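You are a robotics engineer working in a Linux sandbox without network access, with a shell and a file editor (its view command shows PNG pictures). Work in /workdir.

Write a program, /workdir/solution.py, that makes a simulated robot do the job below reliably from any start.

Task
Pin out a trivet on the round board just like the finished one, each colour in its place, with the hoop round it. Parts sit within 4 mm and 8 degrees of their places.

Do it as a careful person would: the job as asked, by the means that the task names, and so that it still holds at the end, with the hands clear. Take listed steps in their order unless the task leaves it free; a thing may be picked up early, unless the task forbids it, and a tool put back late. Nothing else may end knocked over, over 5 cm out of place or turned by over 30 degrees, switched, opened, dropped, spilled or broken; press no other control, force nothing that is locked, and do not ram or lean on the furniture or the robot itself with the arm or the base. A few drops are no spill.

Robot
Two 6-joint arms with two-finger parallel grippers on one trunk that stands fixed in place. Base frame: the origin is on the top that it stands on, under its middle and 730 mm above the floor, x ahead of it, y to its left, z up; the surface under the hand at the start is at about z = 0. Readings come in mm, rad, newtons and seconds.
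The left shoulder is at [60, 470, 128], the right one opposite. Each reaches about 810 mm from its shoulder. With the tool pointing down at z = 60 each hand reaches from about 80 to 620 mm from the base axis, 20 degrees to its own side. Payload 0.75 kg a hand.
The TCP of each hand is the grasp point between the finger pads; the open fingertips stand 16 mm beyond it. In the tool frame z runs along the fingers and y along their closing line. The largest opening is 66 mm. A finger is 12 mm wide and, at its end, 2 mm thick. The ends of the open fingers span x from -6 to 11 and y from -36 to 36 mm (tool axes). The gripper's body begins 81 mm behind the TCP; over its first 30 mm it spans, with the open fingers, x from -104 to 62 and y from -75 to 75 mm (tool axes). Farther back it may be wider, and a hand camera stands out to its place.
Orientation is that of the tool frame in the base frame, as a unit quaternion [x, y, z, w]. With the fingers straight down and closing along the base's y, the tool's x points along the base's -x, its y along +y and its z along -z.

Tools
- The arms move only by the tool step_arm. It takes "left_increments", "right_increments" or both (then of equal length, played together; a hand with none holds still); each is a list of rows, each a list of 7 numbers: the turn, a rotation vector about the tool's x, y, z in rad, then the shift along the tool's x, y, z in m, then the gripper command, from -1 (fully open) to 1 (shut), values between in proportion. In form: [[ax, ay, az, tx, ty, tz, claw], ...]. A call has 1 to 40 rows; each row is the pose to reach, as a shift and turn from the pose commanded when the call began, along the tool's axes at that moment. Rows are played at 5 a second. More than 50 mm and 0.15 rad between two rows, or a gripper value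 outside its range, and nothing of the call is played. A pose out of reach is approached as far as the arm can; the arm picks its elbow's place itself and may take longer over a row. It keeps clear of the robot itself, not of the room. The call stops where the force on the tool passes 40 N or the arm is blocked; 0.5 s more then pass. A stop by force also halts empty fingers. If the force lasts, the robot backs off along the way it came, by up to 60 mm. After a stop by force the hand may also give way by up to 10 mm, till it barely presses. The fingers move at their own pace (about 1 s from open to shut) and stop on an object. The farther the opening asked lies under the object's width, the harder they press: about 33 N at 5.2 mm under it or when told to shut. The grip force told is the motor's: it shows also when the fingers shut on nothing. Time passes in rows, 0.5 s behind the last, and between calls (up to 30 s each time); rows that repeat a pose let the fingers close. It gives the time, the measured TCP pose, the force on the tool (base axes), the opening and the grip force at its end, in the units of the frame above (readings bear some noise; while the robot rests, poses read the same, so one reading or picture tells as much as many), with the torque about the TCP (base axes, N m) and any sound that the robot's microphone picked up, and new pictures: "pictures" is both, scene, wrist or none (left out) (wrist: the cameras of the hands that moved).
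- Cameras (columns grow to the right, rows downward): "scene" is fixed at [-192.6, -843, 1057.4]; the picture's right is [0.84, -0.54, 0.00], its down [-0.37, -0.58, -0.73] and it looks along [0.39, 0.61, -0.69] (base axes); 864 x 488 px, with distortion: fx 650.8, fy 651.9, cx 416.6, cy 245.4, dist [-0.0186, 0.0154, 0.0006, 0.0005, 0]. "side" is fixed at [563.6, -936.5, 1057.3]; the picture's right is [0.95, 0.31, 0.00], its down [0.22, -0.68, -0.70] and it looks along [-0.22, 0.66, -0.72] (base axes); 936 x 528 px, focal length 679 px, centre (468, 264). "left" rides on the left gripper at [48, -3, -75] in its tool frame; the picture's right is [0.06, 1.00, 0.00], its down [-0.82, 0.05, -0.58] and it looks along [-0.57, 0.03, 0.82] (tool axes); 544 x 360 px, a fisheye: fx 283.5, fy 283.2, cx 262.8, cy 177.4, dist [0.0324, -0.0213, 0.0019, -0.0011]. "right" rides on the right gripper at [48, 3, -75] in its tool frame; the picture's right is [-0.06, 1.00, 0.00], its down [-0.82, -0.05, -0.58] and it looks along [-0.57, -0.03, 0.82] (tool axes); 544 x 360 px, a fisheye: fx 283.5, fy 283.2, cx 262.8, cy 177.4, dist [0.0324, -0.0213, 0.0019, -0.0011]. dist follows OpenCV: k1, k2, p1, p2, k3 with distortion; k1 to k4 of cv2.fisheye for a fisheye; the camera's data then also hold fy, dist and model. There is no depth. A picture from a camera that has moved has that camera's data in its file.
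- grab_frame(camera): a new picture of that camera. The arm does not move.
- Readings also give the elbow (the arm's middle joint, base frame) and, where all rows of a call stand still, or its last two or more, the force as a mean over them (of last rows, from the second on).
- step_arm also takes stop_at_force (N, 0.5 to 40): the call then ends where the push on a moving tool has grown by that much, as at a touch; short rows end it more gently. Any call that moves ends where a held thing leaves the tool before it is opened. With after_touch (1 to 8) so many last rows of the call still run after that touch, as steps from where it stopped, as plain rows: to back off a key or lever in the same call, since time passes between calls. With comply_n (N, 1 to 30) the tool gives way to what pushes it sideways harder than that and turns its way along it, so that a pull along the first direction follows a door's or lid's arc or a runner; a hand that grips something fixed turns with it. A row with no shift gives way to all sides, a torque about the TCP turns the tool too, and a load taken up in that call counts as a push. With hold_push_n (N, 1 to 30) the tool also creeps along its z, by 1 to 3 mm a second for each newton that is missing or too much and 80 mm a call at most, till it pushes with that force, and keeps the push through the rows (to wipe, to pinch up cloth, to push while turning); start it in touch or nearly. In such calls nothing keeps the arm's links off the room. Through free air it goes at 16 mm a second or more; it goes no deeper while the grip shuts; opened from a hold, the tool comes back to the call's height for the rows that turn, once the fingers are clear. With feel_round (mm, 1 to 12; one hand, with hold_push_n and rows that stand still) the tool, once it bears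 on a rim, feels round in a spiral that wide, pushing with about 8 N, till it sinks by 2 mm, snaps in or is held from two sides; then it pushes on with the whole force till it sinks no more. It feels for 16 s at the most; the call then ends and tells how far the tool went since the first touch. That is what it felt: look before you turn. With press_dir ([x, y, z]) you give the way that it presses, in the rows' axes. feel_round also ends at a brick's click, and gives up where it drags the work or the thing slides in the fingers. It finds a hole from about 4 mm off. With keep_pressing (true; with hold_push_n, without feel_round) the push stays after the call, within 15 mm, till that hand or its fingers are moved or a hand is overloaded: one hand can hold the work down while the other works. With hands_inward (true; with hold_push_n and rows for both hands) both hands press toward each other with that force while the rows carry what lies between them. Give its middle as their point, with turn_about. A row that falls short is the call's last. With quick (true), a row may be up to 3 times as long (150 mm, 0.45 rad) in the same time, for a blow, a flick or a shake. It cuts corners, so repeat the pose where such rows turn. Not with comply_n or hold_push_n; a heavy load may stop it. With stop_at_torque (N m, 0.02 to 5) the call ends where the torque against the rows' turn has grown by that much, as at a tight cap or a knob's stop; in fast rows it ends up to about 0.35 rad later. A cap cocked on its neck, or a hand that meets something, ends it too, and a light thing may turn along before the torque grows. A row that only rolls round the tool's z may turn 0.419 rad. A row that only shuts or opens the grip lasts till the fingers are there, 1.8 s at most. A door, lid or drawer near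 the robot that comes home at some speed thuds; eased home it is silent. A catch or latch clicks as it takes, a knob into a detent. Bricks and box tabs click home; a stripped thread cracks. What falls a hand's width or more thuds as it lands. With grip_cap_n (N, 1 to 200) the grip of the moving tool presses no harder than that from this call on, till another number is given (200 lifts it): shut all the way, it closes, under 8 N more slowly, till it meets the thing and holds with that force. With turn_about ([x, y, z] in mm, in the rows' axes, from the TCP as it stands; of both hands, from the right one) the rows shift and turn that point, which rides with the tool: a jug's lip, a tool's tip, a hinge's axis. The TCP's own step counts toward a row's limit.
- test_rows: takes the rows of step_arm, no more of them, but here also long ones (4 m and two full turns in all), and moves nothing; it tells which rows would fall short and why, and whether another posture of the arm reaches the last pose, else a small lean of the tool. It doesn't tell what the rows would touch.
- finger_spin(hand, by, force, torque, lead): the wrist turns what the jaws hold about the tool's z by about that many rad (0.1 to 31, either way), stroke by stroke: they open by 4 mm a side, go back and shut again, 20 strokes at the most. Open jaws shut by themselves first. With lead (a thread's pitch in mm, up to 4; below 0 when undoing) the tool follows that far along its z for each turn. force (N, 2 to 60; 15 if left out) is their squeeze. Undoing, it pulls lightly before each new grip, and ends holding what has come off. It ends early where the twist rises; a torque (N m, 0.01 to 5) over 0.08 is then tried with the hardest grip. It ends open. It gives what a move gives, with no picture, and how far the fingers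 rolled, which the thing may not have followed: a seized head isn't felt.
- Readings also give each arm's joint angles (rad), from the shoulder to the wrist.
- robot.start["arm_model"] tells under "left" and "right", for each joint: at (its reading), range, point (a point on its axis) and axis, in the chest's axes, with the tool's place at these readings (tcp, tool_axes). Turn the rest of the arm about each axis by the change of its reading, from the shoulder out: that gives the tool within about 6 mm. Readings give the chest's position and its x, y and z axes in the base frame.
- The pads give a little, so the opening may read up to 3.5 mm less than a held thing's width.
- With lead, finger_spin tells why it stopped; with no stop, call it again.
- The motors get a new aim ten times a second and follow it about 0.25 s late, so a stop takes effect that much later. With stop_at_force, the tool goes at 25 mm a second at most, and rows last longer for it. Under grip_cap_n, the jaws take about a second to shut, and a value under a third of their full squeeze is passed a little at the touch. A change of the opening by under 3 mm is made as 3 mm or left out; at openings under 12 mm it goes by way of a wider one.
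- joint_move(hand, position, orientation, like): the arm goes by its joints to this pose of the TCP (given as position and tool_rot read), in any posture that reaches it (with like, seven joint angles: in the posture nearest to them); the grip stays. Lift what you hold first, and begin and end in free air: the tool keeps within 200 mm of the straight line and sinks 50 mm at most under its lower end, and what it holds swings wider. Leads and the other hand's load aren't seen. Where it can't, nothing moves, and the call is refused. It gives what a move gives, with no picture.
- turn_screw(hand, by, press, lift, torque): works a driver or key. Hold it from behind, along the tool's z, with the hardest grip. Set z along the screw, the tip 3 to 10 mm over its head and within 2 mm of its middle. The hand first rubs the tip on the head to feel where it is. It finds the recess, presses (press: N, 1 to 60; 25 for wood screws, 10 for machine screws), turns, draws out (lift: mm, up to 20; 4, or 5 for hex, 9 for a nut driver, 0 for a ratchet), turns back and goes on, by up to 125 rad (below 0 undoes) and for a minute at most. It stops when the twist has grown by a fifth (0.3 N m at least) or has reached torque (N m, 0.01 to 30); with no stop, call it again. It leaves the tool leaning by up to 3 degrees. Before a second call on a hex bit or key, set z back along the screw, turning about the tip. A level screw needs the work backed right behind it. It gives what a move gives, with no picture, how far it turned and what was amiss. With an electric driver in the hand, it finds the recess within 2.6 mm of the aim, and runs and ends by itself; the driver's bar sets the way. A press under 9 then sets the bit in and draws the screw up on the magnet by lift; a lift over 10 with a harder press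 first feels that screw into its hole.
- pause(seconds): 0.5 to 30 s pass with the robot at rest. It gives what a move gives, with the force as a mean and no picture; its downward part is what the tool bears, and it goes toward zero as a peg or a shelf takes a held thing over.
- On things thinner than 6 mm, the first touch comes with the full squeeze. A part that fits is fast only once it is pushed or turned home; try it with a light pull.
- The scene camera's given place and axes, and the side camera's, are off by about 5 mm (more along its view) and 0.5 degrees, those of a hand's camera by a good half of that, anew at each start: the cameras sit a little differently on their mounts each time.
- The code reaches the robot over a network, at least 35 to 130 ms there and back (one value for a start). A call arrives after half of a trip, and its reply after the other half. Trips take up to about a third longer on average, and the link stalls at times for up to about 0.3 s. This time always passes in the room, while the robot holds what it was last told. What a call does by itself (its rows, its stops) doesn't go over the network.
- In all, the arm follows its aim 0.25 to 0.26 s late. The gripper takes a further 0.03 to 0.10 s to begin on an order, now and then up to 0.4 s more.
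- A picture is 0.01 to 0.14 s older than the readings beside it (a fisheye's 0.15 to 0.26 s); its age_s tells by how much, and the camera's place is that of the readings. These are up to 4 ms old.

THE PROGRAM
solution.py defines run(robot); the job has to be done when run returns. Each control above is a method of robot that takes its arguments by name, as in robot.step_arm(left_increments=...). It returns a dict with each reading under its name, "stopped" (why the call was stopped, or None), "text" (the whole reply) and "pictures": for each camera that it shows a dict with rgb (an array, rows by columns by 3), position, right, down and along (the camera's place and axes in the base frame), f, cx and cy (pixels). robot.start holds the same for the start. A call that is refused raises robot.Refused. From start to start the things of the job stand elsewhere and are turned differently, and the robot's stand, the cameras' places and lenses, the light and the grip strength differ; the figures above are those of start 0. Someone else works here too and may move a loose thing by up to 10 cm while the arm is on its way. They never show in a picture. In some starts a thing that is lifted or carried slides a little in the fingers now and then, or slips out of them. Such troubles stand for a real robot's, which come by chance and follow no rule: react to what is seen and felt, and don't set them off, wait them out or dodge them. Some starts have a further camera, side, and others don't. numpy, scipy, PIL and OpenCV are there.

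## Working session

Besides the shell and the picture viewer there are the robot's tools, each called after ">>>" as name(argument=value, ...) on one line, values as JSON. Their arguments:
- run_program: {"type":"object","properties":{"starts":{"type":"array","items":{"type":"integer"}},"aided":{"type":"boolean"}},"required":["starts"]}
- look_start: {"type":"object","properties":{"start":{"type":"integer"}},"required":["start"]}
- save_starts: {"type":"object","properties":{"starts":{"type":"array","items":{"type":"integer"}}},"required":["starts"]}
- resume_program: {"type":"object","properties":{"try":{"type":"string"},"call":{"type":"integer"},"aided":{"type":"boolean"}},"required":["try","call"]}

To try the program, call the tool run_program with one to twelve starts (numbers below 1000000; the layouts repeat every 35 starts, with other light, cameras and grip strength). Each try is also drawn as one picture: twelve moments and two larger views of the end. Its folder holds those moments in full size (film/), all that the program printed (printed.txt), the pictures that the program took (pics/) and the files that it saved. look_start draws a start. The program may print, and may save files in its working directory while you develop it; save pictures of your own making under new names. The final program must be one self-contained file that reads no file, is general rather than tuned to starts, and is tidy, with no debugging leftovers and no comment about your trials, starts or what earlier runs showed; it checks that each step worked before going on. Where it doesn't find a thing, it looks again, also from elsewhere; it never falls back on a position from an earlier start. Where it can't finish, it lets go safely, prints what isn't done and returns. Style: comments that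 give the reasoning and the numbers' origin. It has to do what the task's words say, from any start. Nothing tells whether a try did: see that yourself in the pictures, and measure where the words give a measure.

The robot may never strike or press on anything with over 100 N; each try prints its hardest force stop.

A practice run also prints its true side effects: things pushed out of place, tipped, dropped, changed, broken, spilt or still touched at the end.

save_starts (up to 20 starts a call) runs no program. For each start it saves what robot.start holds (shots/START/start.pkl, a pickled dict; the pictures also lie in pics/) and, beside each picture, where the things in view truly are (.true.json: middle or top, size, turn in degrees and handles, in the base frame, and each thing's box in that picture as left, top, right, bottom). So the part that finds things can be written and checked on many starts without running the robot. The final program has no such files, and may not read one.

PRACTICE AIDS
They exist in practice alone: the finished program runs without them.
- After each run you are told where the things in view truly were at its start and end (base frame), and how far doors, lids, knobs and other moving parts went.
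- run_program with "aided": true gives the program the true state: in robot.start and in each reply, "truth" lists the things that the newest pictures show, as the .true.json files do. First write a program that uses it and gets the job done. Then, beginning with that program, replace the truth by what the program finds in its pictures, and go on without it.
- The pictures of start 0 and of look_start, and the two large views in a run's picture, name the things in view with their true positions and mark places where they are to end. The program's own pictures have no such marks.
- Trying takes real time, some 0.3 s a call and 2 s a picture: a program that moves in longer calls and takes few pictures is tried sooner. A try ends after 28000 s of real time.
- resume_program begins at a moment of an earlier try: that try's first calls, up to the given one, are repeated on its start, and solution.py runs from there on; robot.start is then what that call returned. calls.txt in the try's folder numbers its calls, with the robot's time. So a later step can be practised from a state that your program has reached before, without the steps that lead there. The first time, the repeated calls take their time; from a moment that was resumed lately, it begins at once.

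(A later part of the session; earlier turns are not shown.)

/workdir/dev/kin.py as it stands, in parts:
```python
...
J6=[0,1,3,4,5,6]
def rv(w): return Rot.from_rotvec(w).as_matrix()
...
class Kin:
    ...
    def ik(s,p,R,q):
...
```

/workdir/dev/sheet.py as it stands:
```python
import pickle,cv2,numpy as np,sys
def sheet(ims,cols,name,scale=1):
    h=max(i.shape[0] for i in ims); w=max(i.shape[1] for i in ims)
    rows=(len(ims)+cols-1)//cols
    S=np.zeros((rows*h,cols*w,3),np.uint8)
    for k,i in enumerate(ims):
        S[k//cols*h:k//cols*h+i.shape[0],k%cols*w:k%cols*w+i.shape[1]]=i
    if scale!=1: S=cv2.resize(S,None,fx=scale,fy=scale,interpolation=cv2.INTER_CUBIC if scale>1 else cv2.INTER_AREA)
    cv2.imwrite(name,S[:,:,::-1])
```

```bash
cd /workdir; df -h . | tail -1; cat > dev/an10.py <<'E'
import sys,pickle; sys.path.insert(0,'dev')
from board import *
np.set_printoptions(precision=1,suppress=True,linewidth=220)
for st in (0,7):
    L=pickle.load(open(f'runs/005_start{st}/log.pkl','rb'))
    for h in ('left','right'):
        K=Kin(L[0][2],h)
        pc=np.array(L[0][2][h+'_position']); Rc=np.diag([-1.,1,-1]); E=[];S=[];Gq=[]
        for tag,kw,r in L[1:]:
            if kw['h']!=h: continue
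            rows=np.array(kw['rows']); q=np.array(r[h+'_joint angles'])[J6]
            P=[(pc+Rc@w[3:6]*1000,Rc@rv(w[:3])) for w in rows[-3:]]; pc,Rc=P[-1]
            if tag!='cal' or len(P)<3: continue
            q=K.ik(np.array(r[h+'_position']),Rot.from_quat(r[h+'_tool_rot']).as_matrix(),q)
            qc=K.ik(pc,Rc,q); qb=K.ik(*P[0],q)
            E.append((qc-q)*1000); S.append((qc-qb)*1000)
        E=np.array(E);S=np.array(S)
        for j in range(6):
            m=abs(S[:,j])>4; A=np.c_[np.ones(m.sum()),np.sign(S[m,j])]; x=np.linalg.lstsq(A,E[m,j],rcond=None)[0]
            print(st,h,j,'centre,half',x,'res',(E[m,j]-A@x).std().round(1),end=' | ' if j%3<2 else '\n')
E
python3 dev/an10.py; python3 -c "
import sys,json; sys.path.insert(0,'dev')
from sheet import *; from cam import *
D=[pickle.load(open(f'shots/{s}/start.pkl','rb')) for s in range(35)]
sheet([D[s]['pictures'][c]['rgb'] for s,c in [(33,'side'),(23,'side'),(19,'side'),(32,'scene')]],2,'dev/a.png')
"
```

```text
/dev/vda        252G  2.0G   80G   3% /
0 left 0 centre,half [-3.8  1.7] res 1.5 | 0 left 1 centre,half [-5.3  9.5] res 4.1 | 0 left 2 centre,half [-7.6  8.2] res 3.5
0 left 3 centre,half [1.1 6.3] res 4.8 | 0 left 4 centre,half [-8.4  4.3] res 3.5 | 0 left 5 centre,half [-4.4  6.5] res 5.1
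0 right 0 centre,half [ 0.3 -0. ] res 2.0 | 0 right 1 centre,half [-4.8 12.3] res 5.0 | 0 right 2 centre,half [6.3 6.6] res 4.8
0 right 3 centre,half [-6.8  6.2] res 3.8 | 0 right 4 centre,half [-20.9   4.1] res 4.2 | 0 right 5 centre,half [7.5 7. ] res 4.9
7 left 0 centre,half [-2.4  1.2] res 1.5 | 7 left 1 centre,half [-8.9  9.8] res 3.6 | 7 left 2 centre,half [-10.1   7.9] res 4.2
7 left 3 centre,half [3.2 3.7] res 4.5 | 7 left 4 centre,half [-5.5  5.9] res 3.6 | 7 left 5 centre,half [-4.5  5. ] res 4.2
7 right 0 centre,half [4.2 1.7] res 1.5 | 7 right 1 centre,half [-17.4  11. ] res 4.4 | 7 right 2 centre,half [8.8 4.9] res 5.0
7 right 3 centre,half [-1.6  6.9] res 3.4 | 7 right 4 centre,half [-15.4   3.5] res 4.0 | 7 right 5 centre,half [2.  6.8] res 4.3
```

View /workdir/dev/a.png

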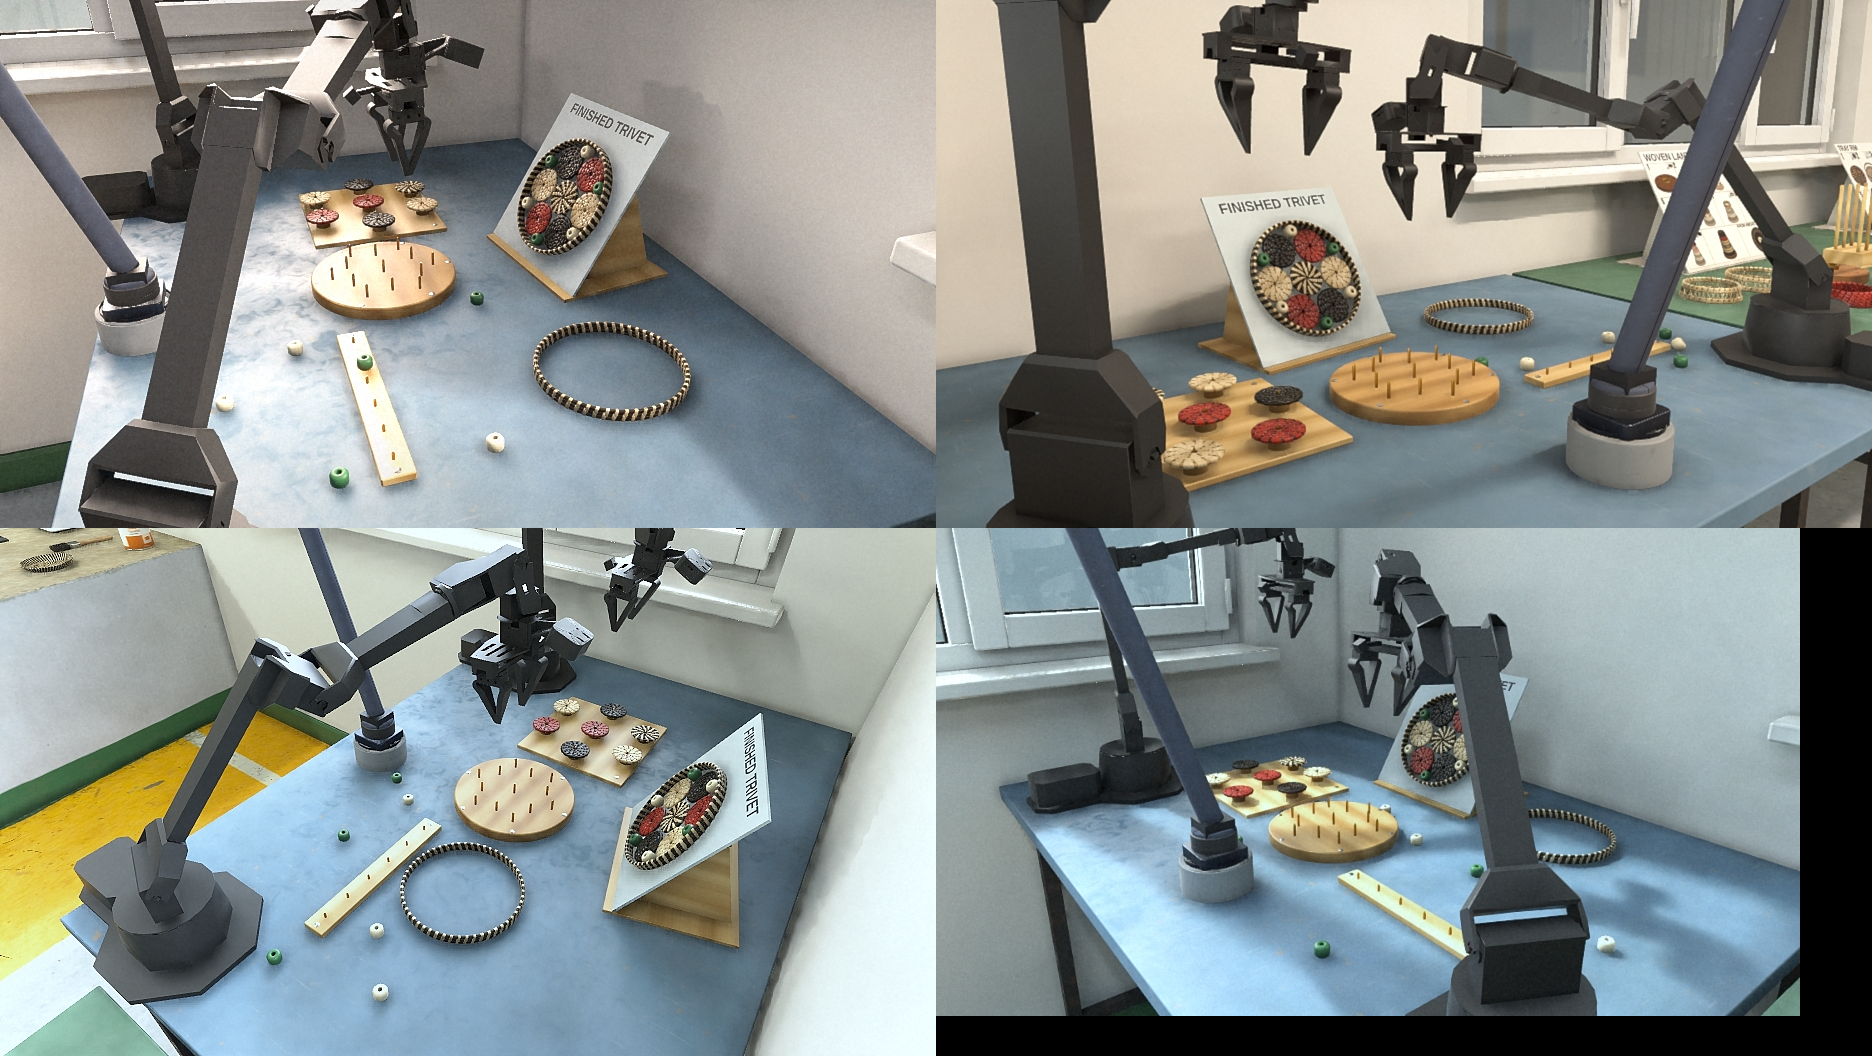

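```bash
cd /workdir; ls; ls dev runs; cat dev/cam.py dev/kin.py dev/board.py
```

```text
dev
pics
runs
shots
solution.py
start0
dev:
V.pkl
a.png
an1.py
an10.py
an2.py
an3.py
an4.py
an5.py
an6.py
an7.py
an8.py
an9.py
b.png
board.py
c.png
cal.pkl
cam.py
d.png
exp1.py
exp2.py
explib.py
explib2.py
kin.py
sheet.py

runs:
003_start7
004_start0
005_start0
005_start7
import numpy as np, cv2
from scipy.spatial.transform import Rotation as Rot
class Cam:
    def __init__(s,pic):
        s.rgb=pic['rgb']; s.p=np.array(pic['position'],float)
        R=np.array([pic['right'],pic['down'],pic['along']],float).T
        u,_,v=np.linalg.svd(R); s.R=u@v
        s.f=np.array([pic['f'],pic.get('fy',pic['f'])]); s.c=np.array([pic['cx'],pic['cy']])
        s.model=pic.get('model'); s.k=np.array(pic.get('dist',[0]*5),float)
    def pix(s,Q):
        Q=np.asarray(Q,float)
        if s.model=='fisheye':
            r=np.hypot(Q[...,0],Q[...,1])+1e-12; t=np.arctan2(r,Q[...,2]); k=s.k; t2=t*t
            td=t*(1+t2*(k[0]+t2*(k[1]+t2*(k[2]+t2*k[3]))))
            return Q[...,:2]*(td/r)[...,None]*s.f+s.c
        x=Q[...,0]/Q[...,2]; y=Q[...,1]/Q[...,2]; r2=x*x+y*y; k=s.k
        g=1+r2*(k[0]+r2*(k[1]+r2*k[4]))
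        return np.stack([x*g+2*k[2]*x*y+k[3]*(r2+2*x*x),y*g+k[2]*(r2+2*y*y)+2*k[3]*x*y],-1)*s.f+s.c
    def proj(s,P): return s.pix((np.asarray(P,float)-s.p)@s.R)
    def dirs(s,uv):
        m=(np.asarray(uv,float)-s.c)/s.f
        if s.model=='fisheye':
            td=np.hypot(m[...,0],m[...,1])+1e-12; t=td.copy(); k=s.k
            for _ in range(8):
                t2=t*t; t=td/(1+t2*(k[0]+t2*(k[1]+t2*(k[2]+t2*k[3]))))
            return np.concatenate([m*(np.sin(t)/td)[...,None],np.cos(t)[...,None]],-1)
        q=m.copy()
        for _ in range(6):
            Q=np.concatenate([q,np.ones_like(q[...,:1])],-1); q=q+m-(s.pix(Q)-s.c)/s.f
        Q=np.concatenate([q,np.ones_like(q[...,:1])],-1)
        return Q/np.linalg.norm(Q,axis=-1,keepdims=True)
    def onz(s,uv,z):
        d=s.dirs(uv)@s.R.T
        return s.p+d*((z-s.p[2])/d[...,2])[...,None]
    def top(s,x0,x1,y0,y1,z,res=1.0):
        xs=np.arange(x1,x0,-res); ys=np.arange(y1,y0,-res)
        X,Y=np.meshgrid(xs,ys,indexing='ij')
        uv=s.proj(np.stack([X,Y,np.full_like(X,z)],-1)).astype(np.float32)
        return cv2.remap(s.rgb,uv[...,0],uv[...,1],cv2.INTER_CUBIC)
import numpy as np
from scipy.spatial.transform import Rotation as Rot
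J6=[0,1,3,4,5,6]
def rv(w): return Rot.from_rotvec(w).as_matrix()
def lg(R): return Rot.from_matrix(R).as_rotvec()
def orth(R):
    u,_,v=np.linalg.svd(R); return u@v
class Kin:
    def __init__(s,start,h):
        m=start['arm_model'][h]; c=np.array([0,0,128.])
        s.at=np.array(m['at'])[J6]; s.pt=np.array(m['point'])[J6]+c
        s.ax=np.array(m['axis'])[J6]; s.ax/=np.linalg.norm(s.ax,axis=1)[:,None]
        s.p0=np.array(m['tcp'])+c; s.R0=orth(np.array(m['tool_axes']).T)
        s.range=np.array(m['range'])[J6]
    def fk(s,q,jac=False):
        R=np.eye(3); t=np.zeros(3); P=[];A=[]
        for i in range(6):
            P.append(R@s.pt[i]+t); A.append(R@s.ax[i])
            Ri=rv(s.ax[i]*(q[i]-s.at[i])); t=R@(s.pt[i]-Ri@s.pt[i])+t; R=R@Ri
        p=R@s.p0+t; R=R@s.R0
        if jac:
            P=np.array(P);A=np.array(A)
            return p,R,np.vstack([np.cross(A,p-P).T,A.T])
        return p,R
    def ik(s,p,R,q):
        q=np.array(q,float)
        for _ in range(50):
            p1,R1,J=s.fk(q,True)
            e=np.r_[p-p1,lg(R@R1.T)]
            if np.abs(e[:3]).max()<1e-3 and np.abs(e[3:]).max()<1e-6: break
            d=np.linalg.solve(J,e); q+=d*min(1,0.3/np.abs(d).max())
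        return q
import numpy as np, cv2
from cam import *; from kin import *
from scipy.ndimage import map_coordinates
from scipy.optimize import least_squares
G=dict(R=107.25,H=20.,r1=58.,r2=76.3,hp=20.,rp=1.5,rs=101.,cone=2.5)
def pins(G):
    a=np.radians(np.arange(6)*60)
    return np.r_[[[0,0]],G['r1']*np.c_[np.cos(a+np.pi/6),np.sin(a+np.pi/6)],G['r2']*np.c_[np.cos(a),np.sin(a)]]
def samp(img,uv):
    uv=np.asarray(uv,np.float32)
    sh=uv.shape[:-1]; u=uv.reshape(-1,sh[-1],2)
    o=cv2.remap(img,u[...,0],u[...,1],cv2.INTER_LINEAR,borderMode=cv2.BORDER_CONSTANT,borderValue=np.nan)
    return o.reshape(sh+img.shape[2:])
def rim3d(c,G,a):
    n=np.c_[np.cos(a),np.sin(a)]
    side=n@c.p[:2]>G['R']
    return np.c_[n*G['R'],np.where(side,-G['H'],-1.1)],side
def rim(c,G,w):
    a=np.radians(np.arange(0,360,2.))
    P,side=rim3d(c,G,a); P2,_=rim3d(c,G,a+1e-3); P2[:,2]=P[:,2]
    uv=c.proj(P); t=c.proj(P2)-uv; t/=np.linalg.norm(t,axis=1)[:,None]; n=np.c_[t[:,1],-t[:,0]]
    out=c.proj(P*[1.01,1.01,1])-uv; n*=np.sign((n*out).sum(1))[:,None]
    s=np.arange(-w-3,w+3.01,.5)
    f=cv2.GaussianBlur(c.rgb.astype(np.float32),(0,0),0.7)
    pr=np.mean([samp(f,uv[:,None]+n[:,None]*s[:,None]+k*t[:,None]) for k in(-1.5,0,1.5)],0)
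    ch=(pr[...,0]-pr[...,2])/(pr.sum(-1)+30)
    d=pr[...,0]-pr[...,2]
    g=d[:,:-4]-d[:,4:]; g=np.nan_to_num(g)[:,4:-4]
    k=np.clip(g.argmax(1),1,g.shape[1]-2); i=np.arange(len(a))
    den=g[i,k-1]-2*g[i,k]+g[i,k+1]
    off=s[k+6]+0.5*np.clip(0.5*(g[i,k-1]-g[i,k+1])/np.minimum(den,-1e-6),-1,1)
    ok=(ch[i,k]>0.12)&(ch[i,k+12]<ch[i,k]-0.17)&(pr[i,k+12].sum(-1)>180)
    return a[ok],side[ok],(uv+n*off[:,None])[ok],n[ok]
def pin_sil(c,xy,G):
    a=np.radians(np.arange(0,360,30)); u=np.c_[np.cos(a),np.sin(a)]
    P=np.concatenate([np.c_[xy+u*r,np.full(12,z)] for r,z in((G['rp'],0),(G['rp'],G['hp']-G['cone']),(G['rp']*.4,G['hp']))])
    return c.proj(P)
def render(pts,x0,y0,w,h,blur=0.9):
    m=np.zeros((h*4,w*4),np.uint8)
    hull=cv2.convexHull(((pts-[x0,y0]+.5)*4-.5).astype(np.float32))
    cv2.fillConvexPoly(m,np.round(hull*16).astype(np.int32),255,cv2.LINE_8,4)
    return cv2.GaussianBlur(cv2.resize(m.astype(np.float32)/255,(w,h),interpolation=cv2.INTER_AREA),(0,0),blur)
def pinmeas(c,G,w):
    f=c.rgb.astype(np.float32); ch=-np.log(f[...,2]+15)+0.5*np.log(f[...,0]+15)
    out=[]
    for j,xy in enumerate(pins(G)):
        pts=pin_sil(c,xy,G); lo=np.floor(pts.min(0)-3).astype(int); hi=np.ceil(pts.max(0)+4).astype(int)
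        if (lo-w<0).any() or hi[0]+w>f.shape[1] or hi[1]+w>f.shape[0]: continue
        T=render(pts,*lo,*(hi-lo))
        r=cv2.matchTemplate(ch[lo[1]-w:hi[1]+w,lo[0]-w:hi[0]+w],T,cv2.TM_CCOEFF_NORMED)
        y,x=np.unravel_index(r.argmax(),r.shape)
        if not(0<x<2*w and 0<y<2*w) or r[y,x]<0.75: continue
        q=r[y-1:y+2,x-1:x+2]; g=np.array([q[1,2]-q[1,0],q[2,1]-q[0,1]])/2
        hxy=(q[2,2]+q[0,0]-q[0,2]-q[2,0])/4
        Hs=np.array([[q[1,2]+q[1,0]-2*q[1,1],hxy],[hxy,q[2,1]+q[0,1]-2*q[1,1]]])
        d=np.clip(-np.linalg.solve(Hs,g),-1,1)+[x-w,y-w]
        out.append((j,c.proj([*xy,G['hp']/2])+d,r[y,x]))
    return out
def resid(c,G,M):
    a,side,uv,n,pm=M
    P=np.c_[G['R']*np.cos(a),G['R']*np.sin(a),np.where(side,-G['H'],-1.1)]
    r=[((c.proj(P)-uv)*n).sum(1)*np.where(side,0.15,0.5)]
    X=pins(G)
    for j,u,_ in pm: r.append(c.proj([*X[j],G['hp']/2])-u)
    return np.concatenate(r)
def fit(c,G,ws=(30,20,10,5,3,3),prior=0.02):
    p0,R0=c.p.copy(),c.R.copy(); x=np.zeros(6)
    def st(x): c.p=p0+x[:3]; c.R=rv(x[3:]/100)@R0
    for w in ws:
        st(x); M=(*rim(c,G,w),pinmeas(c,G,w+2) if w<=10 else [])
        def fn(x):
            st(x); return np.r_[resid(c,G,M),x*(prior if w<=10 else 0.15)]
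        x=least_squares(fn,x,loss='soft_l1',f_scale=0.5).x
    st(x); return M
def draw(c,G,M,k=2):
    im=cv2.resize(c.rgb,None,fx=k,fy=k,interpolation=cv2.INTER_CUBIC)
    def dot(u,col):
        u=(u+.5)*k-.5
        if np.isfinite(u).all() and np.abs(u).max()<5000: cv2.circle(im,(int(round(u[0])),int(round(u[1]))),1,col,-1)
    for u in M[2]: dot(u,(0,255,0))
    for xy in pins(G):
        dot(c.proj([*xy,0]),(0,0,255)); dot(c.proj([*xy,G['hp']]),(255,0,0))
    for j,u,_ in M[4]: dot(u,(255,255,255))
    for a in np.radians(np.arange(6)*60): dot(c.proj([G['rs']*np.cos(a),G['rs']*np.sin(a),0]),(255,0,0))
    return im
```

```bash
cd /workdir; cat dev/explib2.py dev/exp2.py dev/an7.py dev/an9.py dev/sheet.py; cat dev/an6.py
```

```text
import numpy as np, pickle, time, os
DOWN=np.diag([-1.,1,-1])
def ori(yaw=0,tilt=0,roll=0):
    return Rot.from_euler('ZYX',[yaw,-tilt,roll],degrees=True).as_matrix()@DOWN
class Ex:
    def __init__(s,robot):
        s.r=robot; s.last=robot.start; s.log=[('start',{},robot.start)]; s.claw={'left':-1,'right':-1}
        s.K={h:Kin(robot.start,h) for h in s.claw}
        s.cmd={h:s.pose(h) for h in s.claw}
    def pose(s,h):
        return np.array(s.last[h+'_position']),Rot.from_quat(s.last[h+'_tool_rot']).as_matrix()
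    def q(s,h): return np.array(s.last[h+'_joint angles'])[J6]
    def qc(s,h): return s.K[h].ik(*s.cmd[h],s.q(h))
    def play(s,h,poses,tag='',claw=None,**kw):
        if claw is not None: s.claw[h]=claw
        p0,R0=s.cmd[h]
        rows=[[*map(float,lg(R0.T@R)),*map(float,R0.T@(p-p0)/1000),float(s.claw[h])] for p,R in poses]
        t=time.time()
        s.last=s.r.step_arm(**{h+'_increments':rows},**kw)
        s.cmd[h]=poses[-1]
        s.log.append((tag,dict(h=h,rows=rows,qc=s.qc(h),cmd=s.cmd[h],**kw),s.last))
        p,R=s.pose(h)
        ex=[k for k in s.last if 'reach' in k]
        print(f"{len(s.log)-1} {tag} {h} t={s.last['time_s']} p={p} qc-q={np.round((s.qc(h)-s.q(h))*1000,1)} F={s.last[h+'_contact_force']} w={s.last[h+'_width']} gf={s.last[h+'_gripper_force']} stop={s.last['stopped']} {ex} wall={time.time()-t:.1f}")
        return s.last
    def go(s,h,p,R=None,step=30,hold=1,tag='',**kw):
        p0,R0=s.cmd[h]; p=np.array(p,float)
        if R is None: R=R0
        w=lg(R0.T@R)
        n=int(max(1,np.ceil(np.linalg.norm(p-p0)/step),np.ceil(np.linalg.norm(w)/0.12)))
        P=[(p0+(p-p0)*k/n,R0@rv(w*k/n)) for k in range(1,n+1)]
        return s.play(h,P+P[-1:]*hold,tag=tag or f'go{np.round(p,1).tolist()}',**kw)
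    def dq(s,h,d,hold=0,tag='',**kw):
        P=[s.K[h].fk(s.qc(h)+np.array(d))]
        return s.play(h,P+P*hold,tag=tag,**kw)
    def save(s,name='log.pkl'):
        pickle.dump(s.log,open(name,'wb'))
def run(robot):
    e=Ex(robot)
    W=dict(pictures='wrist')
    rng=np.random.default_rng(1)
    try:
        e.go('right',[330,-330,200],ori(30),pictures='both')
        h='left'
        e.go(h,[280,60,110],ori(-60,15),**W)
        for j in range(6):
            for sg,n in((1,6),(-1,10),(1,8)):
                for k in range(n):
                    d=np.zeros(6); d[j]=sg*0.004
                    e.dq(h,d,tag=f'j{j}',**(W if k in(0,n-1,n//2) else {}))
        for t in (1,3,10):
            e.last=robot.pause(seconds=t); print('pause',t,e.last[h+'_position'],e.last[h+'_joint angles'],e.last[h+'_contact_force'])
        for h,sg in (('left',-1),('right',1)):
            for k in range(24):
                yaw=sg*60+rng.uniform(-70,70); tilt=rng.uniform(0,30); roll=rng.uniform(-12,12)
                R=ori(yaw,tilt,roll); d=rng.uniform(70,170)
                view=R@np.array([-0.45,0,0.89])
                p=np.array([280+rng.uniform(-30,30),45+rng.uniform(-30,30),20])-view*d
                p[2]=max(p[2],85)
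                w=p-R[:,2]*200
                if np.linalg.norm(w-[60,-sg*470,128])>590: continue
                e.go(h,p,R,tag='cal',**W)
            e.go(h,[330,-sg*330,200],ori(sg*30),pictures='both')
    finally:
        e.save()
import sys,pickle; sys.path.insert(0,'dev')
from board import *
np.set_printoptions(precision=2,suppress=True,linewidth=220)
out=pickle.load(open('dev/cal.pkl','rb'))
for key,(am,V) in out.items():
    K=Kin({'arm_model':am},key[1]); V=[v for v in V if v['tag']=='cal']
    Rm=orth(np.mean([v['Rt'].T@v['R0'] for v in V],0)); pm=np.mean([v['Rt'].T@(v['p0']-v['tcp']) for v in V],0)
    qp=None
    for v in V:
        v['Rt']=v['R0']@Rm.T; v['q']=K.ik(v['tcp'],v['Rt'],v['q']); _,_,J=K.fk(v['q'],True)
        # gravity torque for a unit load 120 mm behind the tcp
        com=v['tcp']-v['Rt'][:,2]*120
        v['g']=-(J[2]+np.cross(J[3:].T,com-v['tcp'])[:,2])/500
        v['sg']=np.sign(v['q']-qp) if qp is not None else np.zeros(6); qp=v['q']
    for name,use in (('off',[]),('off+sag',['g']),('off+sag+back',['g','sg'])):
        def fn(x,raw=False):
            r=[]
            for v in V:
                q=v['q']+x[:6]/100
                for k,u in enumerate(use): q=q+x[15+6*k:21+6*k]/100*v[u]
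                p,R=K.fk(q); pc=p+R@(pm+x[6:9]); Rc=R@rv(x[9:12]/100)@Rm
                Rb=rv([0,0,x[14]/100]); B=np.array([280,45,20.])
                pt=B+Rb@(v['p']-B)+[0,0,x[12]]; Rt=Rb@v['R']
                pt=pt+[x[13],x[-1],0]
                tip=Rm.T@([0,0,16]-pm)
                r.append(np.r_[pt+Rt@tip-pc-Rc@tip,lg(Rt@Rc.T)*200])
            r=np.array(r)
            if raw: return r
            sig=np.r_[[5]*6,[3]*3,[.5]*3,5,5,.01,[3]*(6*len(use)),5]
            return np.r_[r.ravel()/.4,x/sig]
        s=least_squares(fn,np.zeros(16+6*len(use)),loss='soft_l1')
        r=fn(s.x,True)
        print(key,name,'rms mm',r[:,:3].std(0),'deg',np.degrees(r[:,3:].std(0)/200))
        print('    off deg',np.degrees(s.x[:6]/100),'cam',s.x[6:9],np.degrees(s.x[9:12]/100),'board z,x,y',s.x[[12,13,-1]],np.degrees(s.x[15:-1]/100))
import sys,pickle; sys.path.insert(0,'dev')
from board import *; from sheet import sheet
np.set_printoptions(precision=2,suppress=True,linewidth=220)
L=pickle.load(open('runs/004_start0/log.pkl','rb'))
def mount(r,h):
    c=Cam(r['pictures'][h]); Rt=Rot.from_quat(r[h+'_tool_rot']).as_matrix(); return c,Rt.T@c.R
# outline: outer end, A', A, B, inner end
F0=np.array([[20,21,-40],[9.5,1.2,12.5],[9.5,0,12.5],[0.2,0,12.5],[-10,2,-40.]])
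SEG=[(1,0,.05,.75),(2,3,.25,.75),(3,4,.05,.8)]
def pts(F,w,dt=0):
    o=[]
    for s in(-1,1):
        for a,b,t0,t1 in SEG:
            t=np.linspace(t0,t1,12)[:,None]+dt*(1 if a!=1 else -1)*-s; Q=F[a]*(1-t)+F[b]*t; Q[:,1]=s*(Q[:,1]+w/2); o.append(Q)
    return np.concatenate(o)
def meas(c,Rm,pm,F,w,W):
    uv=c.pix((pts(F,w)-pm)@Rm); t=c.pix((pts(F,w,1e-3)-pm)@Rm)-uv; t/=np.linalg.norm(t,axis=1)[:,None]; n=np.c_[t[:,1],-t[:,0]]
    s=np.arange(-W-1,W+1.01,.5); f=cv2.GaussianBlur(c.rgb.astype(np.float32).mean(2),(0,0),.7)
    pr=np.mean([samp(f,uv[:,None]+n[:,None]*s[:,None]+k*t[:,None]) for k in(-1,0,1)],0)
    g=np.nan_to_num(pr[:,4:]-pr[:,:-4]); k=np.clip(g.argmax(1),1,g.shape[1]-2); i=np.arange(len(uv))
    off=s[k+2]+.5*np.clip(.5*(g[i,k-1]-g[i,k+1])/np.minimum(g[i,k-1]-2*g[i,k]+g[i,k+1],-1e-6),-1,1)
    return uv+n*off[:,None],n,g[i,k]>20
c0,Rm=mount(L[23][2],'right'); Rm=rv(np.radians([0.14,-0.25,0]))@Rm
F=F0.copy(); pm=np.array([45.5,2.3,-76.9])
for W in (8,4,3,2):
    M=[(meas(Cam(L[i][2]['pictures']['right']),Rm,pm,F,w,W),w) for i,w in((23,66),(6,66),(28,66),(24,18.2))]
    def un(x): return np.array([[x[0],x[1],-40],[x[2],x[3],x[4]],[x[2],0,x[4]],[x[5],0,x[4]],[x[6],x[7],-40]]),np.array([45.5,x[8],-76.9])
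    def fn(x):
        F,pm=un(x); return np.concatenate([(((c0.pix((pts(F,w)-pm)@Rm)-u)*n).sum(1))[ok] for (u,n,ok),w in M]+[[.1*(x[3]-1)]])
    o=least_squares(fn,[20,21,9.5,1,12.5,.2,-10,2,2.3],loss='soft_l1',f_scale=.3); F,pm=un(o.x); print(W,len(o.fun),o.x,np.median(abs(o.fun)))
print(F)
for st,h,kin,dr in ((0,'left',[-2.71,-1.82,.89],[0.06,-0.01,0]),(0,'right',[-2.47,-0.2,-0.88],[.14,-.25,0]),(7,'left',[0,-.23,0],[-.11,.08,0]),(7,'right',[-2.23,-.58,-1.78],[.12,.25,0])):
    L=pickle.load(open(f'runs/005_start{st}/log.pkl','rb'))
    R=[l[2] for l in L if l[0]=='cal' and l[1]['h']==h]
    pk=np.mean([Rot.from_quat(r[h+'_tool_rot']).as_matrix().T@(r['pictures'][h]['position']-r[h+'_position']) for r in R],0)+kin
    res=[]
    for r in R[:5]:
        c,Rm=mount(r,h); Rm=rv(np.radians(dr))@Rm; pm=pk.copy()
        for W in (12,6,3):
            u,n,ok=meas(c,Rm,pm,F,66,W)
            pm=least_squares(lambda p:(((c.pix((pts(F,66)-p)@Rm)-u)*n).sum(1))[ok],pm,loss='soft_l1',f_scale=.3).x
        res.append(pm)
    print(st,h,'kin',pk,'finger',np.mean(res,0),np.std(res,0))
import pickle,cv2,numpy as np,sys
def sheet(ims,cols,name,scale=1):
    h=max(i.shape[0] for i in ims); w=max(i.shape[1] for i in ims)
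    rows=(len(ims)+cols-1)//cols
    S=np.zeros((rows*h,cols*w,3),np.uint8)
    for k,i in enumerate(ims):
        S[k//cols*h:k//cols*h+i.shape[0],k%cols*w:k%cols*w+i.shape[1]]=i
    if scale!=1: S=cv2.resize(S,None,fx=scale,fy=scale,interpolation=cv2.INTER_CUBIC if scale>1 else cv2.INTER_AREA)
    cv2.imwrite(name,S[:,:,::-1])
import sys,pickle; sys.path.insert(0,'dev')
from board import *; from sheet import sheet
np.set_printoptions(precision=2,suppress=True,linewidth=220)
B=np.array([280,45,20.])
out=pickle.load(open('dev/cal.pkl','rb'))
def screws(c,G):
    f=c.rgb.astype(np.float32); ch=(f[...,2]+10)/(f[...,0]+10); res=[]
    a=np.radians(np.arange(0,360,30))
    for j in range(6):
        xy=G['rs']*np.array([np.cos(j*np.pi/3),np.sin(j*np.pi/3)])
        g=np.arange(-4.5,4.51,.25); X,Y=np.meshgrid(g,g); m=np.hypot(X,Y)<4.5
        uv=c.proj(np.stack([X+xy[0],Y+xy[1],X*0+.5],-1)); v=samp(ch,uv); lum=samp(f.mean(2),uv)
        if not np.isfinite(v).all() or lum[m].min()<70: continue
        w=np.clip((v-np.percentile(v[m],15))/(np.percentile(v[m],85)-np.percentile(v[m],15)),.3,.7)-.3; w*=m
        res.append((j,c.proj([xy[0]+(w*X).sum()/w.sum(),xy[1]+(w*Y).sum()/w.sum(),.5])))
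    return res
for key in out:
    V=[v for v in out[key][1] if v['tag']=='cal']
    C=[]
    for v in V:
        c=Cam(v['pic']); c.p=v['p']-B; c.R=v['R']; C.append(c); v['S']=screws(c,G); v['M']=fit(c,G,ws=(3,))
    P0=[(c.p.copy(),c.R.copy()) for c in C]
    for free in (4,6,9):
        x0=np.array([107,76.3,9.75,0,101,0.5,0,0,0])
        def fn(x,parts=False):
            g=np.r_[x[:free],x0[free:]]; g[3]=0; r=[];ra=[];rb=[];rc=[]
            X=pins(dict(G,r2=g[1]))
            for k,(c,v) in enumerate(zip(C,V)):
                y=x[free+6*k:free+6+6*k]; c.p=P0[k][0]+y[:3]; c.R=rv(y[3:]/100)@P0[k][1]
                c.f=np.array([283.5,283.2])+g[6]; c.c=np.array([262.8,177.4])+g[7:9]
                a,side,uv,n,pm=v['M']
                P=np.c_[g[0]*np.cos(a),g[0]*np.sin(a),0*a]
                ra.append((((c.proj(P)-uv)*n).sum(1)*.5)[~side])
                rb+=[c.proj([*X[j],g[2]])-u for j,u,_ in pm]
                if free>4: rc+=[.5*(c.proj([g[4]*np.cos(j*np.pi/3),g[4]*np.sin(j*np.pi/3),g[5]])-u) for j,u in v['S']]
            if parts: return [np.median(np.abs(np.concatenate(t)))*1.48 for t in (ra,rb,rc) if len(t)]
            return np.concatenate(ra+rb+rc)
        s=least_squares(fn,np.r_[x0[:free],np.zeros(6*len(V))],loss='soft_l1',f_scale=0.2,max_nfev=12)
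        print(key,s.x[:free],np.array(fn(s.x,True)))
```

View /workdir/start0/pics/000_scene.png

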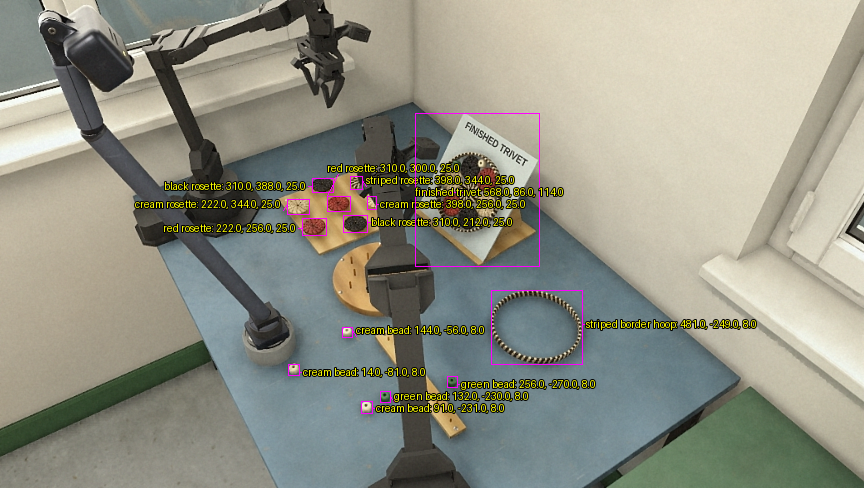

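```bash
cd /workdir; cat > dev/t1.py <<'E'
import sys,pickle; sys.path.insert(0,'dev')
from sheet import sheet
L=pickle.load(open('runs/004_start0/log.pkl','rb'))
ims=[]
for i,(tag,kw,r) in enumerate(L):
    p=r.get('pictures',{})
    print(i,tag,list(p),r['left_position'],r['right_position'])
for i,h in ((3,'right'),(23,'right'),(33,'left'),(35,'left'),(36,'left'),(37,'left')):
    p=L[i][2]['pictures']
    if h in p: ims.append(p[h]['rgb'])
sheet(ims,3,'dev/a.png')
E
python dev/t1.py; cat shots/0/pics/000_scene.true.json | head -80
```

```text
0 start ['scene', 'right', 'left', 'side'] [300.4, 291.9, 338.6] [288.7, -9.6, 222.1]
1 go[290, 40, 220] ['right'] [300.5, 291.9, 338.5] [289.2, 4.5, 223.3]
2 go[250, 40, 200] ['right'] [300.5, 291.9, 338.5] [254.1, 33.7, 205.6]
3 go[250, 40, 150] ['right'] [300.5, 291.9, 338.4] [252.1, 39.7, 134.4]
4 go[250, 40, 100] ['right'] [300.5, 291.9, 338.4] [251.0, 39.2, 100.2]
5 go[290, 40, 75] ['right'] [300.5, 291.9, 338.3] [288.8, 40.0, 88.3]
6 go[290, 40, 75] ['right'] [300.5, 291.9, 338.3] [289.6, 41.9, 75.6]
7 rel[1, 0, 0] ['right'] [300.5, 291.9, 338.2] [289.6, 41.8, 75.9]
8 rel[1, 0, 0] ['right'] [300.5, 291.9, 338.2] [290.3, 42.2, 75.3]
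9 rel[1, 0, 0] ['right'] [300.5, 291.9, 338.2] [291.1, 42.6, 75.6]
10 rel[2, 0, 0] ['right'] [300.5, 291.9, 338.2] [293.6, 42.4, 75.4]
11 rel[-1, 0, 0] ['right'] [300.5, 291.9, 338.2] [293.7, 42.5, 75.4]
12 rel[-1, 0, 0] ['right'] [300.5, 291.9, 338.1] [293.7, 42.5, 75.3]
13 rel[-2, 0, 0] ['right'] [300.5, 292.0, 338.1] [292.8, 41.6, 73.2]
14 rel[-2, 0, 0] ['right'] [300.5, 292.0, 338.1] [290.6, 41.4, 69.9]
15 rel[0, 2, 0] ['right'] [300.5, 292.0, 338.1] [289.3, 42.9, 71.9]
16 rel[0, 2, 0] ['right'] [300.5, 292.0, 338.1] [289.9, 44.9, 76.0]
17 rel[0, -2, 0] ['right'] [300.5, 292.0, 338.1] [289.1, 44.1, 72.6]
18 rel[0, -2, 0] ['right'] [300.5, 292.0, 338.1] [288.5, 42.1, 67.2]
19 rel[0, -2, 0] ['right'] [300.5, 292.0, 338.1] [287.2, 39.2, 61.4]
20 rel[0, 0, 2] ['right'] [300.5, 292.0, 338.1] [287.2, 39.2, 61.7]
21 rel[0, 0, 2] ['right'] [300.4, 292.0, 338.1] [286.9, 38.5, 62.2]
22 rel[0, 0, -2] ['right'] [300.4, 292.0, 338.1] [287.2, 39.0, 62.7]
23 rel[0, 0, -2] ['right'] [300.4, 292.0, 338.1] [287.4, 39.5, 62.8]
24 rel[0, 0, 0] ['right'] [300.4, 292.0, 338.1] [287.3, 39.3, 61.7]
25 rel[0, 0, 0] ['right'] [300.4, 292.0, 338.1] [287.8, 39.0, 62.1]
26 rel[0, 0, 0] ['right'] [300.4, 292.0, 338.1] [287.5, 39.0, 63.8]
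27 go[290, 40, 90] ['right'] [300.4, 292.0, 338.1] [289.8, 40.0, 86.3]
28 go[290, 40, 90] ['right'] [300.4, 292.0, 338.1] [290.4, 40.4, 92.6]
29 go[290, 40, 90] ['right'] [300.4, 292.0, 338.1] [290.2, 40.1, 89.3]
30 go[290, 40, 90] ['right'] [300.4, 292.1, 338.1] [290.1, 39.8, 90.1]
31 go[290, 40, 150] ['right'] [300.4, 292.1, 338.1] [290.5, 39.2, 163.3]
32 go[300, -300, 220] ['scene', 'right'] [300.4, 292.1, 338.2] [302.2, -297.5, 217.1]
33 go[260, 300, 200] ['left'] [261.8, 299.4, 200.4] [302.1, -297.9, 217.0]
34 go[260, 300, 120] ['left'] [259.0, 298.4, 124.3] [302.1, -298.1, 217.1]
35 go[222, 256, 75] ['left'] [221.7, 256.3, 74.9] [302.0, -298.2, 217.1]
36 go[222, 256, 55] ['left'] [222.3, 254.8, 55.3] [301.9, -298.3, 217.1]
37 go[222, 256, 120] ['left'] [218.8, 259.9, 110.5] [301.8, -298.4, 217.1]
38 go[250, 40, 150] ['left'] [252.0, 39.9, 155.5] [301.7, -298.6, 217.1]
39 go[290, 40, 75] ['left'] [291.6, 37.4, 82.1] [301.9, -298.7, 217.0]
40 go[290, 40, 90] ['left'] [288.5, 41.1, 79.8] [301.8, -298.8, 217.1]
41 go[290, 40, 90] ['left'] [289.0, 41.7, 83.9] [301.7, -299.0, 217.1]
42 go[290, 40, 90] ['left'] [291.7, 39.4, 89.6] [301.5, -299.2, 217.3]
43 go[290, 40, 200] ['left'] [288.8, 41.3, 201.4] [301.2, -299.4, 217.1]
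{"time_s": 0.0, "things": [{"name": "striped rosette", "centre": [398.0, 344.0, 25.0], "size": [55.0, 55.0, 6.0], "yaw": 90.0, "tilt": 0, "foot_top_z": [22.0, 28.0], "box": [350, 176, 362, 189]}, {"name": "cream rosette", "centre": [222.0, 344.0, 25.0], "size": [55.0, 55.0, 6.0], "yaw": 90.0, "tilt": 0, "foot_top_z": [22.0, 28.0], "box": [287, 199, 309, 214]}, {"name": "red rosette", "centre": [222.0, 256.0, 25.0], "size": [55.0, 55.0, 6.0], "yaw": 90.0, "tilt": 0, "foot_top_z": [22.0, 28.0], "box": [302, 218, 326, 235]}, {"name": "black rosette", "centre": [310.0, 388.0, 25.0], "size": [55.0, 55.0, 6.0], "yaw": 90.0, "tilt": 0, "foot_top_z": [22.0, 28.0], "box": [312, 178, 333, 192]}, {"name": "cream rosette", "centre": [398.0, 256.0, 25.0], "size": [55.0, 55.0, 6.0], "yaw": 99.0, "tilt": 0, "foot_top_z": [22.0, 28.0], "box": [367, 196, 376, 209]}, {"name": "red rosette", "centre": [310.0, 300.0, 25.0], "size": [55.0, 55.0, 6.0], "yaw": 90.0, "tilt": 0, "foot_top_z": [22.0, 28.0], "box": [327, 196, 350, 211]}, {"name": "black rosette", "centre": [310.0, 212.0, 25.0], "size": [55.0, 55.0, 6.0], "yaw": 90.0, "tilt": 0, "foot_top_z": [22.0, 28.0], "box": [343, 215, 367, 232]}, {"name": "green bead", "centre": [132.0, -230.0, 8.0], "size": [18.0, 19.0, 15.0], "yaw": -6.0, "tilt": 0, "foot_top_z": [0.0, 15.0], "box": [380, 391, 390, 402]}, {"name": "cream bead", "centre": [144.0, -56.0, 8.0], "size": [18.0, 19.0, 15.0], "yaw": -158.0, "tilt": 0, "foot_top_z": [0.0, 15.0], "box": [342, 327, 352, 337]}, {"name": "green bead", "centre": [274.0, -117.0, 8.0], "size": [18.0, 19.0, 15.0], "yaw": 129.0, "tilt": 0, "foot_top_z": [0.0, 15.0]}, {"name": "cream bead", "centre": [14.0, -81.0, 8.0], "size": [18.0, 19.0, 15.0], "yaw": -123.0, "tilt": 0, "foot_top_z": [0.0, 15.0], "box": [288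, 364, 299, 375]}, {"name": "green bead", "centre": [256.0, -270.0, 8.0], "size": [18.0, 19.0, 15.0], "yaw": 85.0, "tilt": 0, "foot_top_z": [0.0, 15.0], "box": [447, 376, 457, 387]}, {"name": "cream bead", "centre": [91.0, -231.0, 8.0], "size": [18.0, 19.0, 15.0], "yaw": 117.0, "tilt": 0, "foot_top_z": [0.0, 15.0], "box": [361, 401, 372, 413]}, {"name": "striped border hoop", "centre": [481.0, -249.0, 8.0], "size": [184.0, 184.0, 15.0], "yaw": -158.0, "tilt": 0, "foot_top_z": [0.0, 15.0], "box": [491, 290, 582, 364]}, {"name": "finished trivet", "centre": [568.0, 86.0, 114.0], "size": [240.0, 185.0, 228.0], "yaw": -84.0, "tilt": 0, "foot_top_z": [0.0, 228.0], "box": [415, 113, 539, 266]}]}
```

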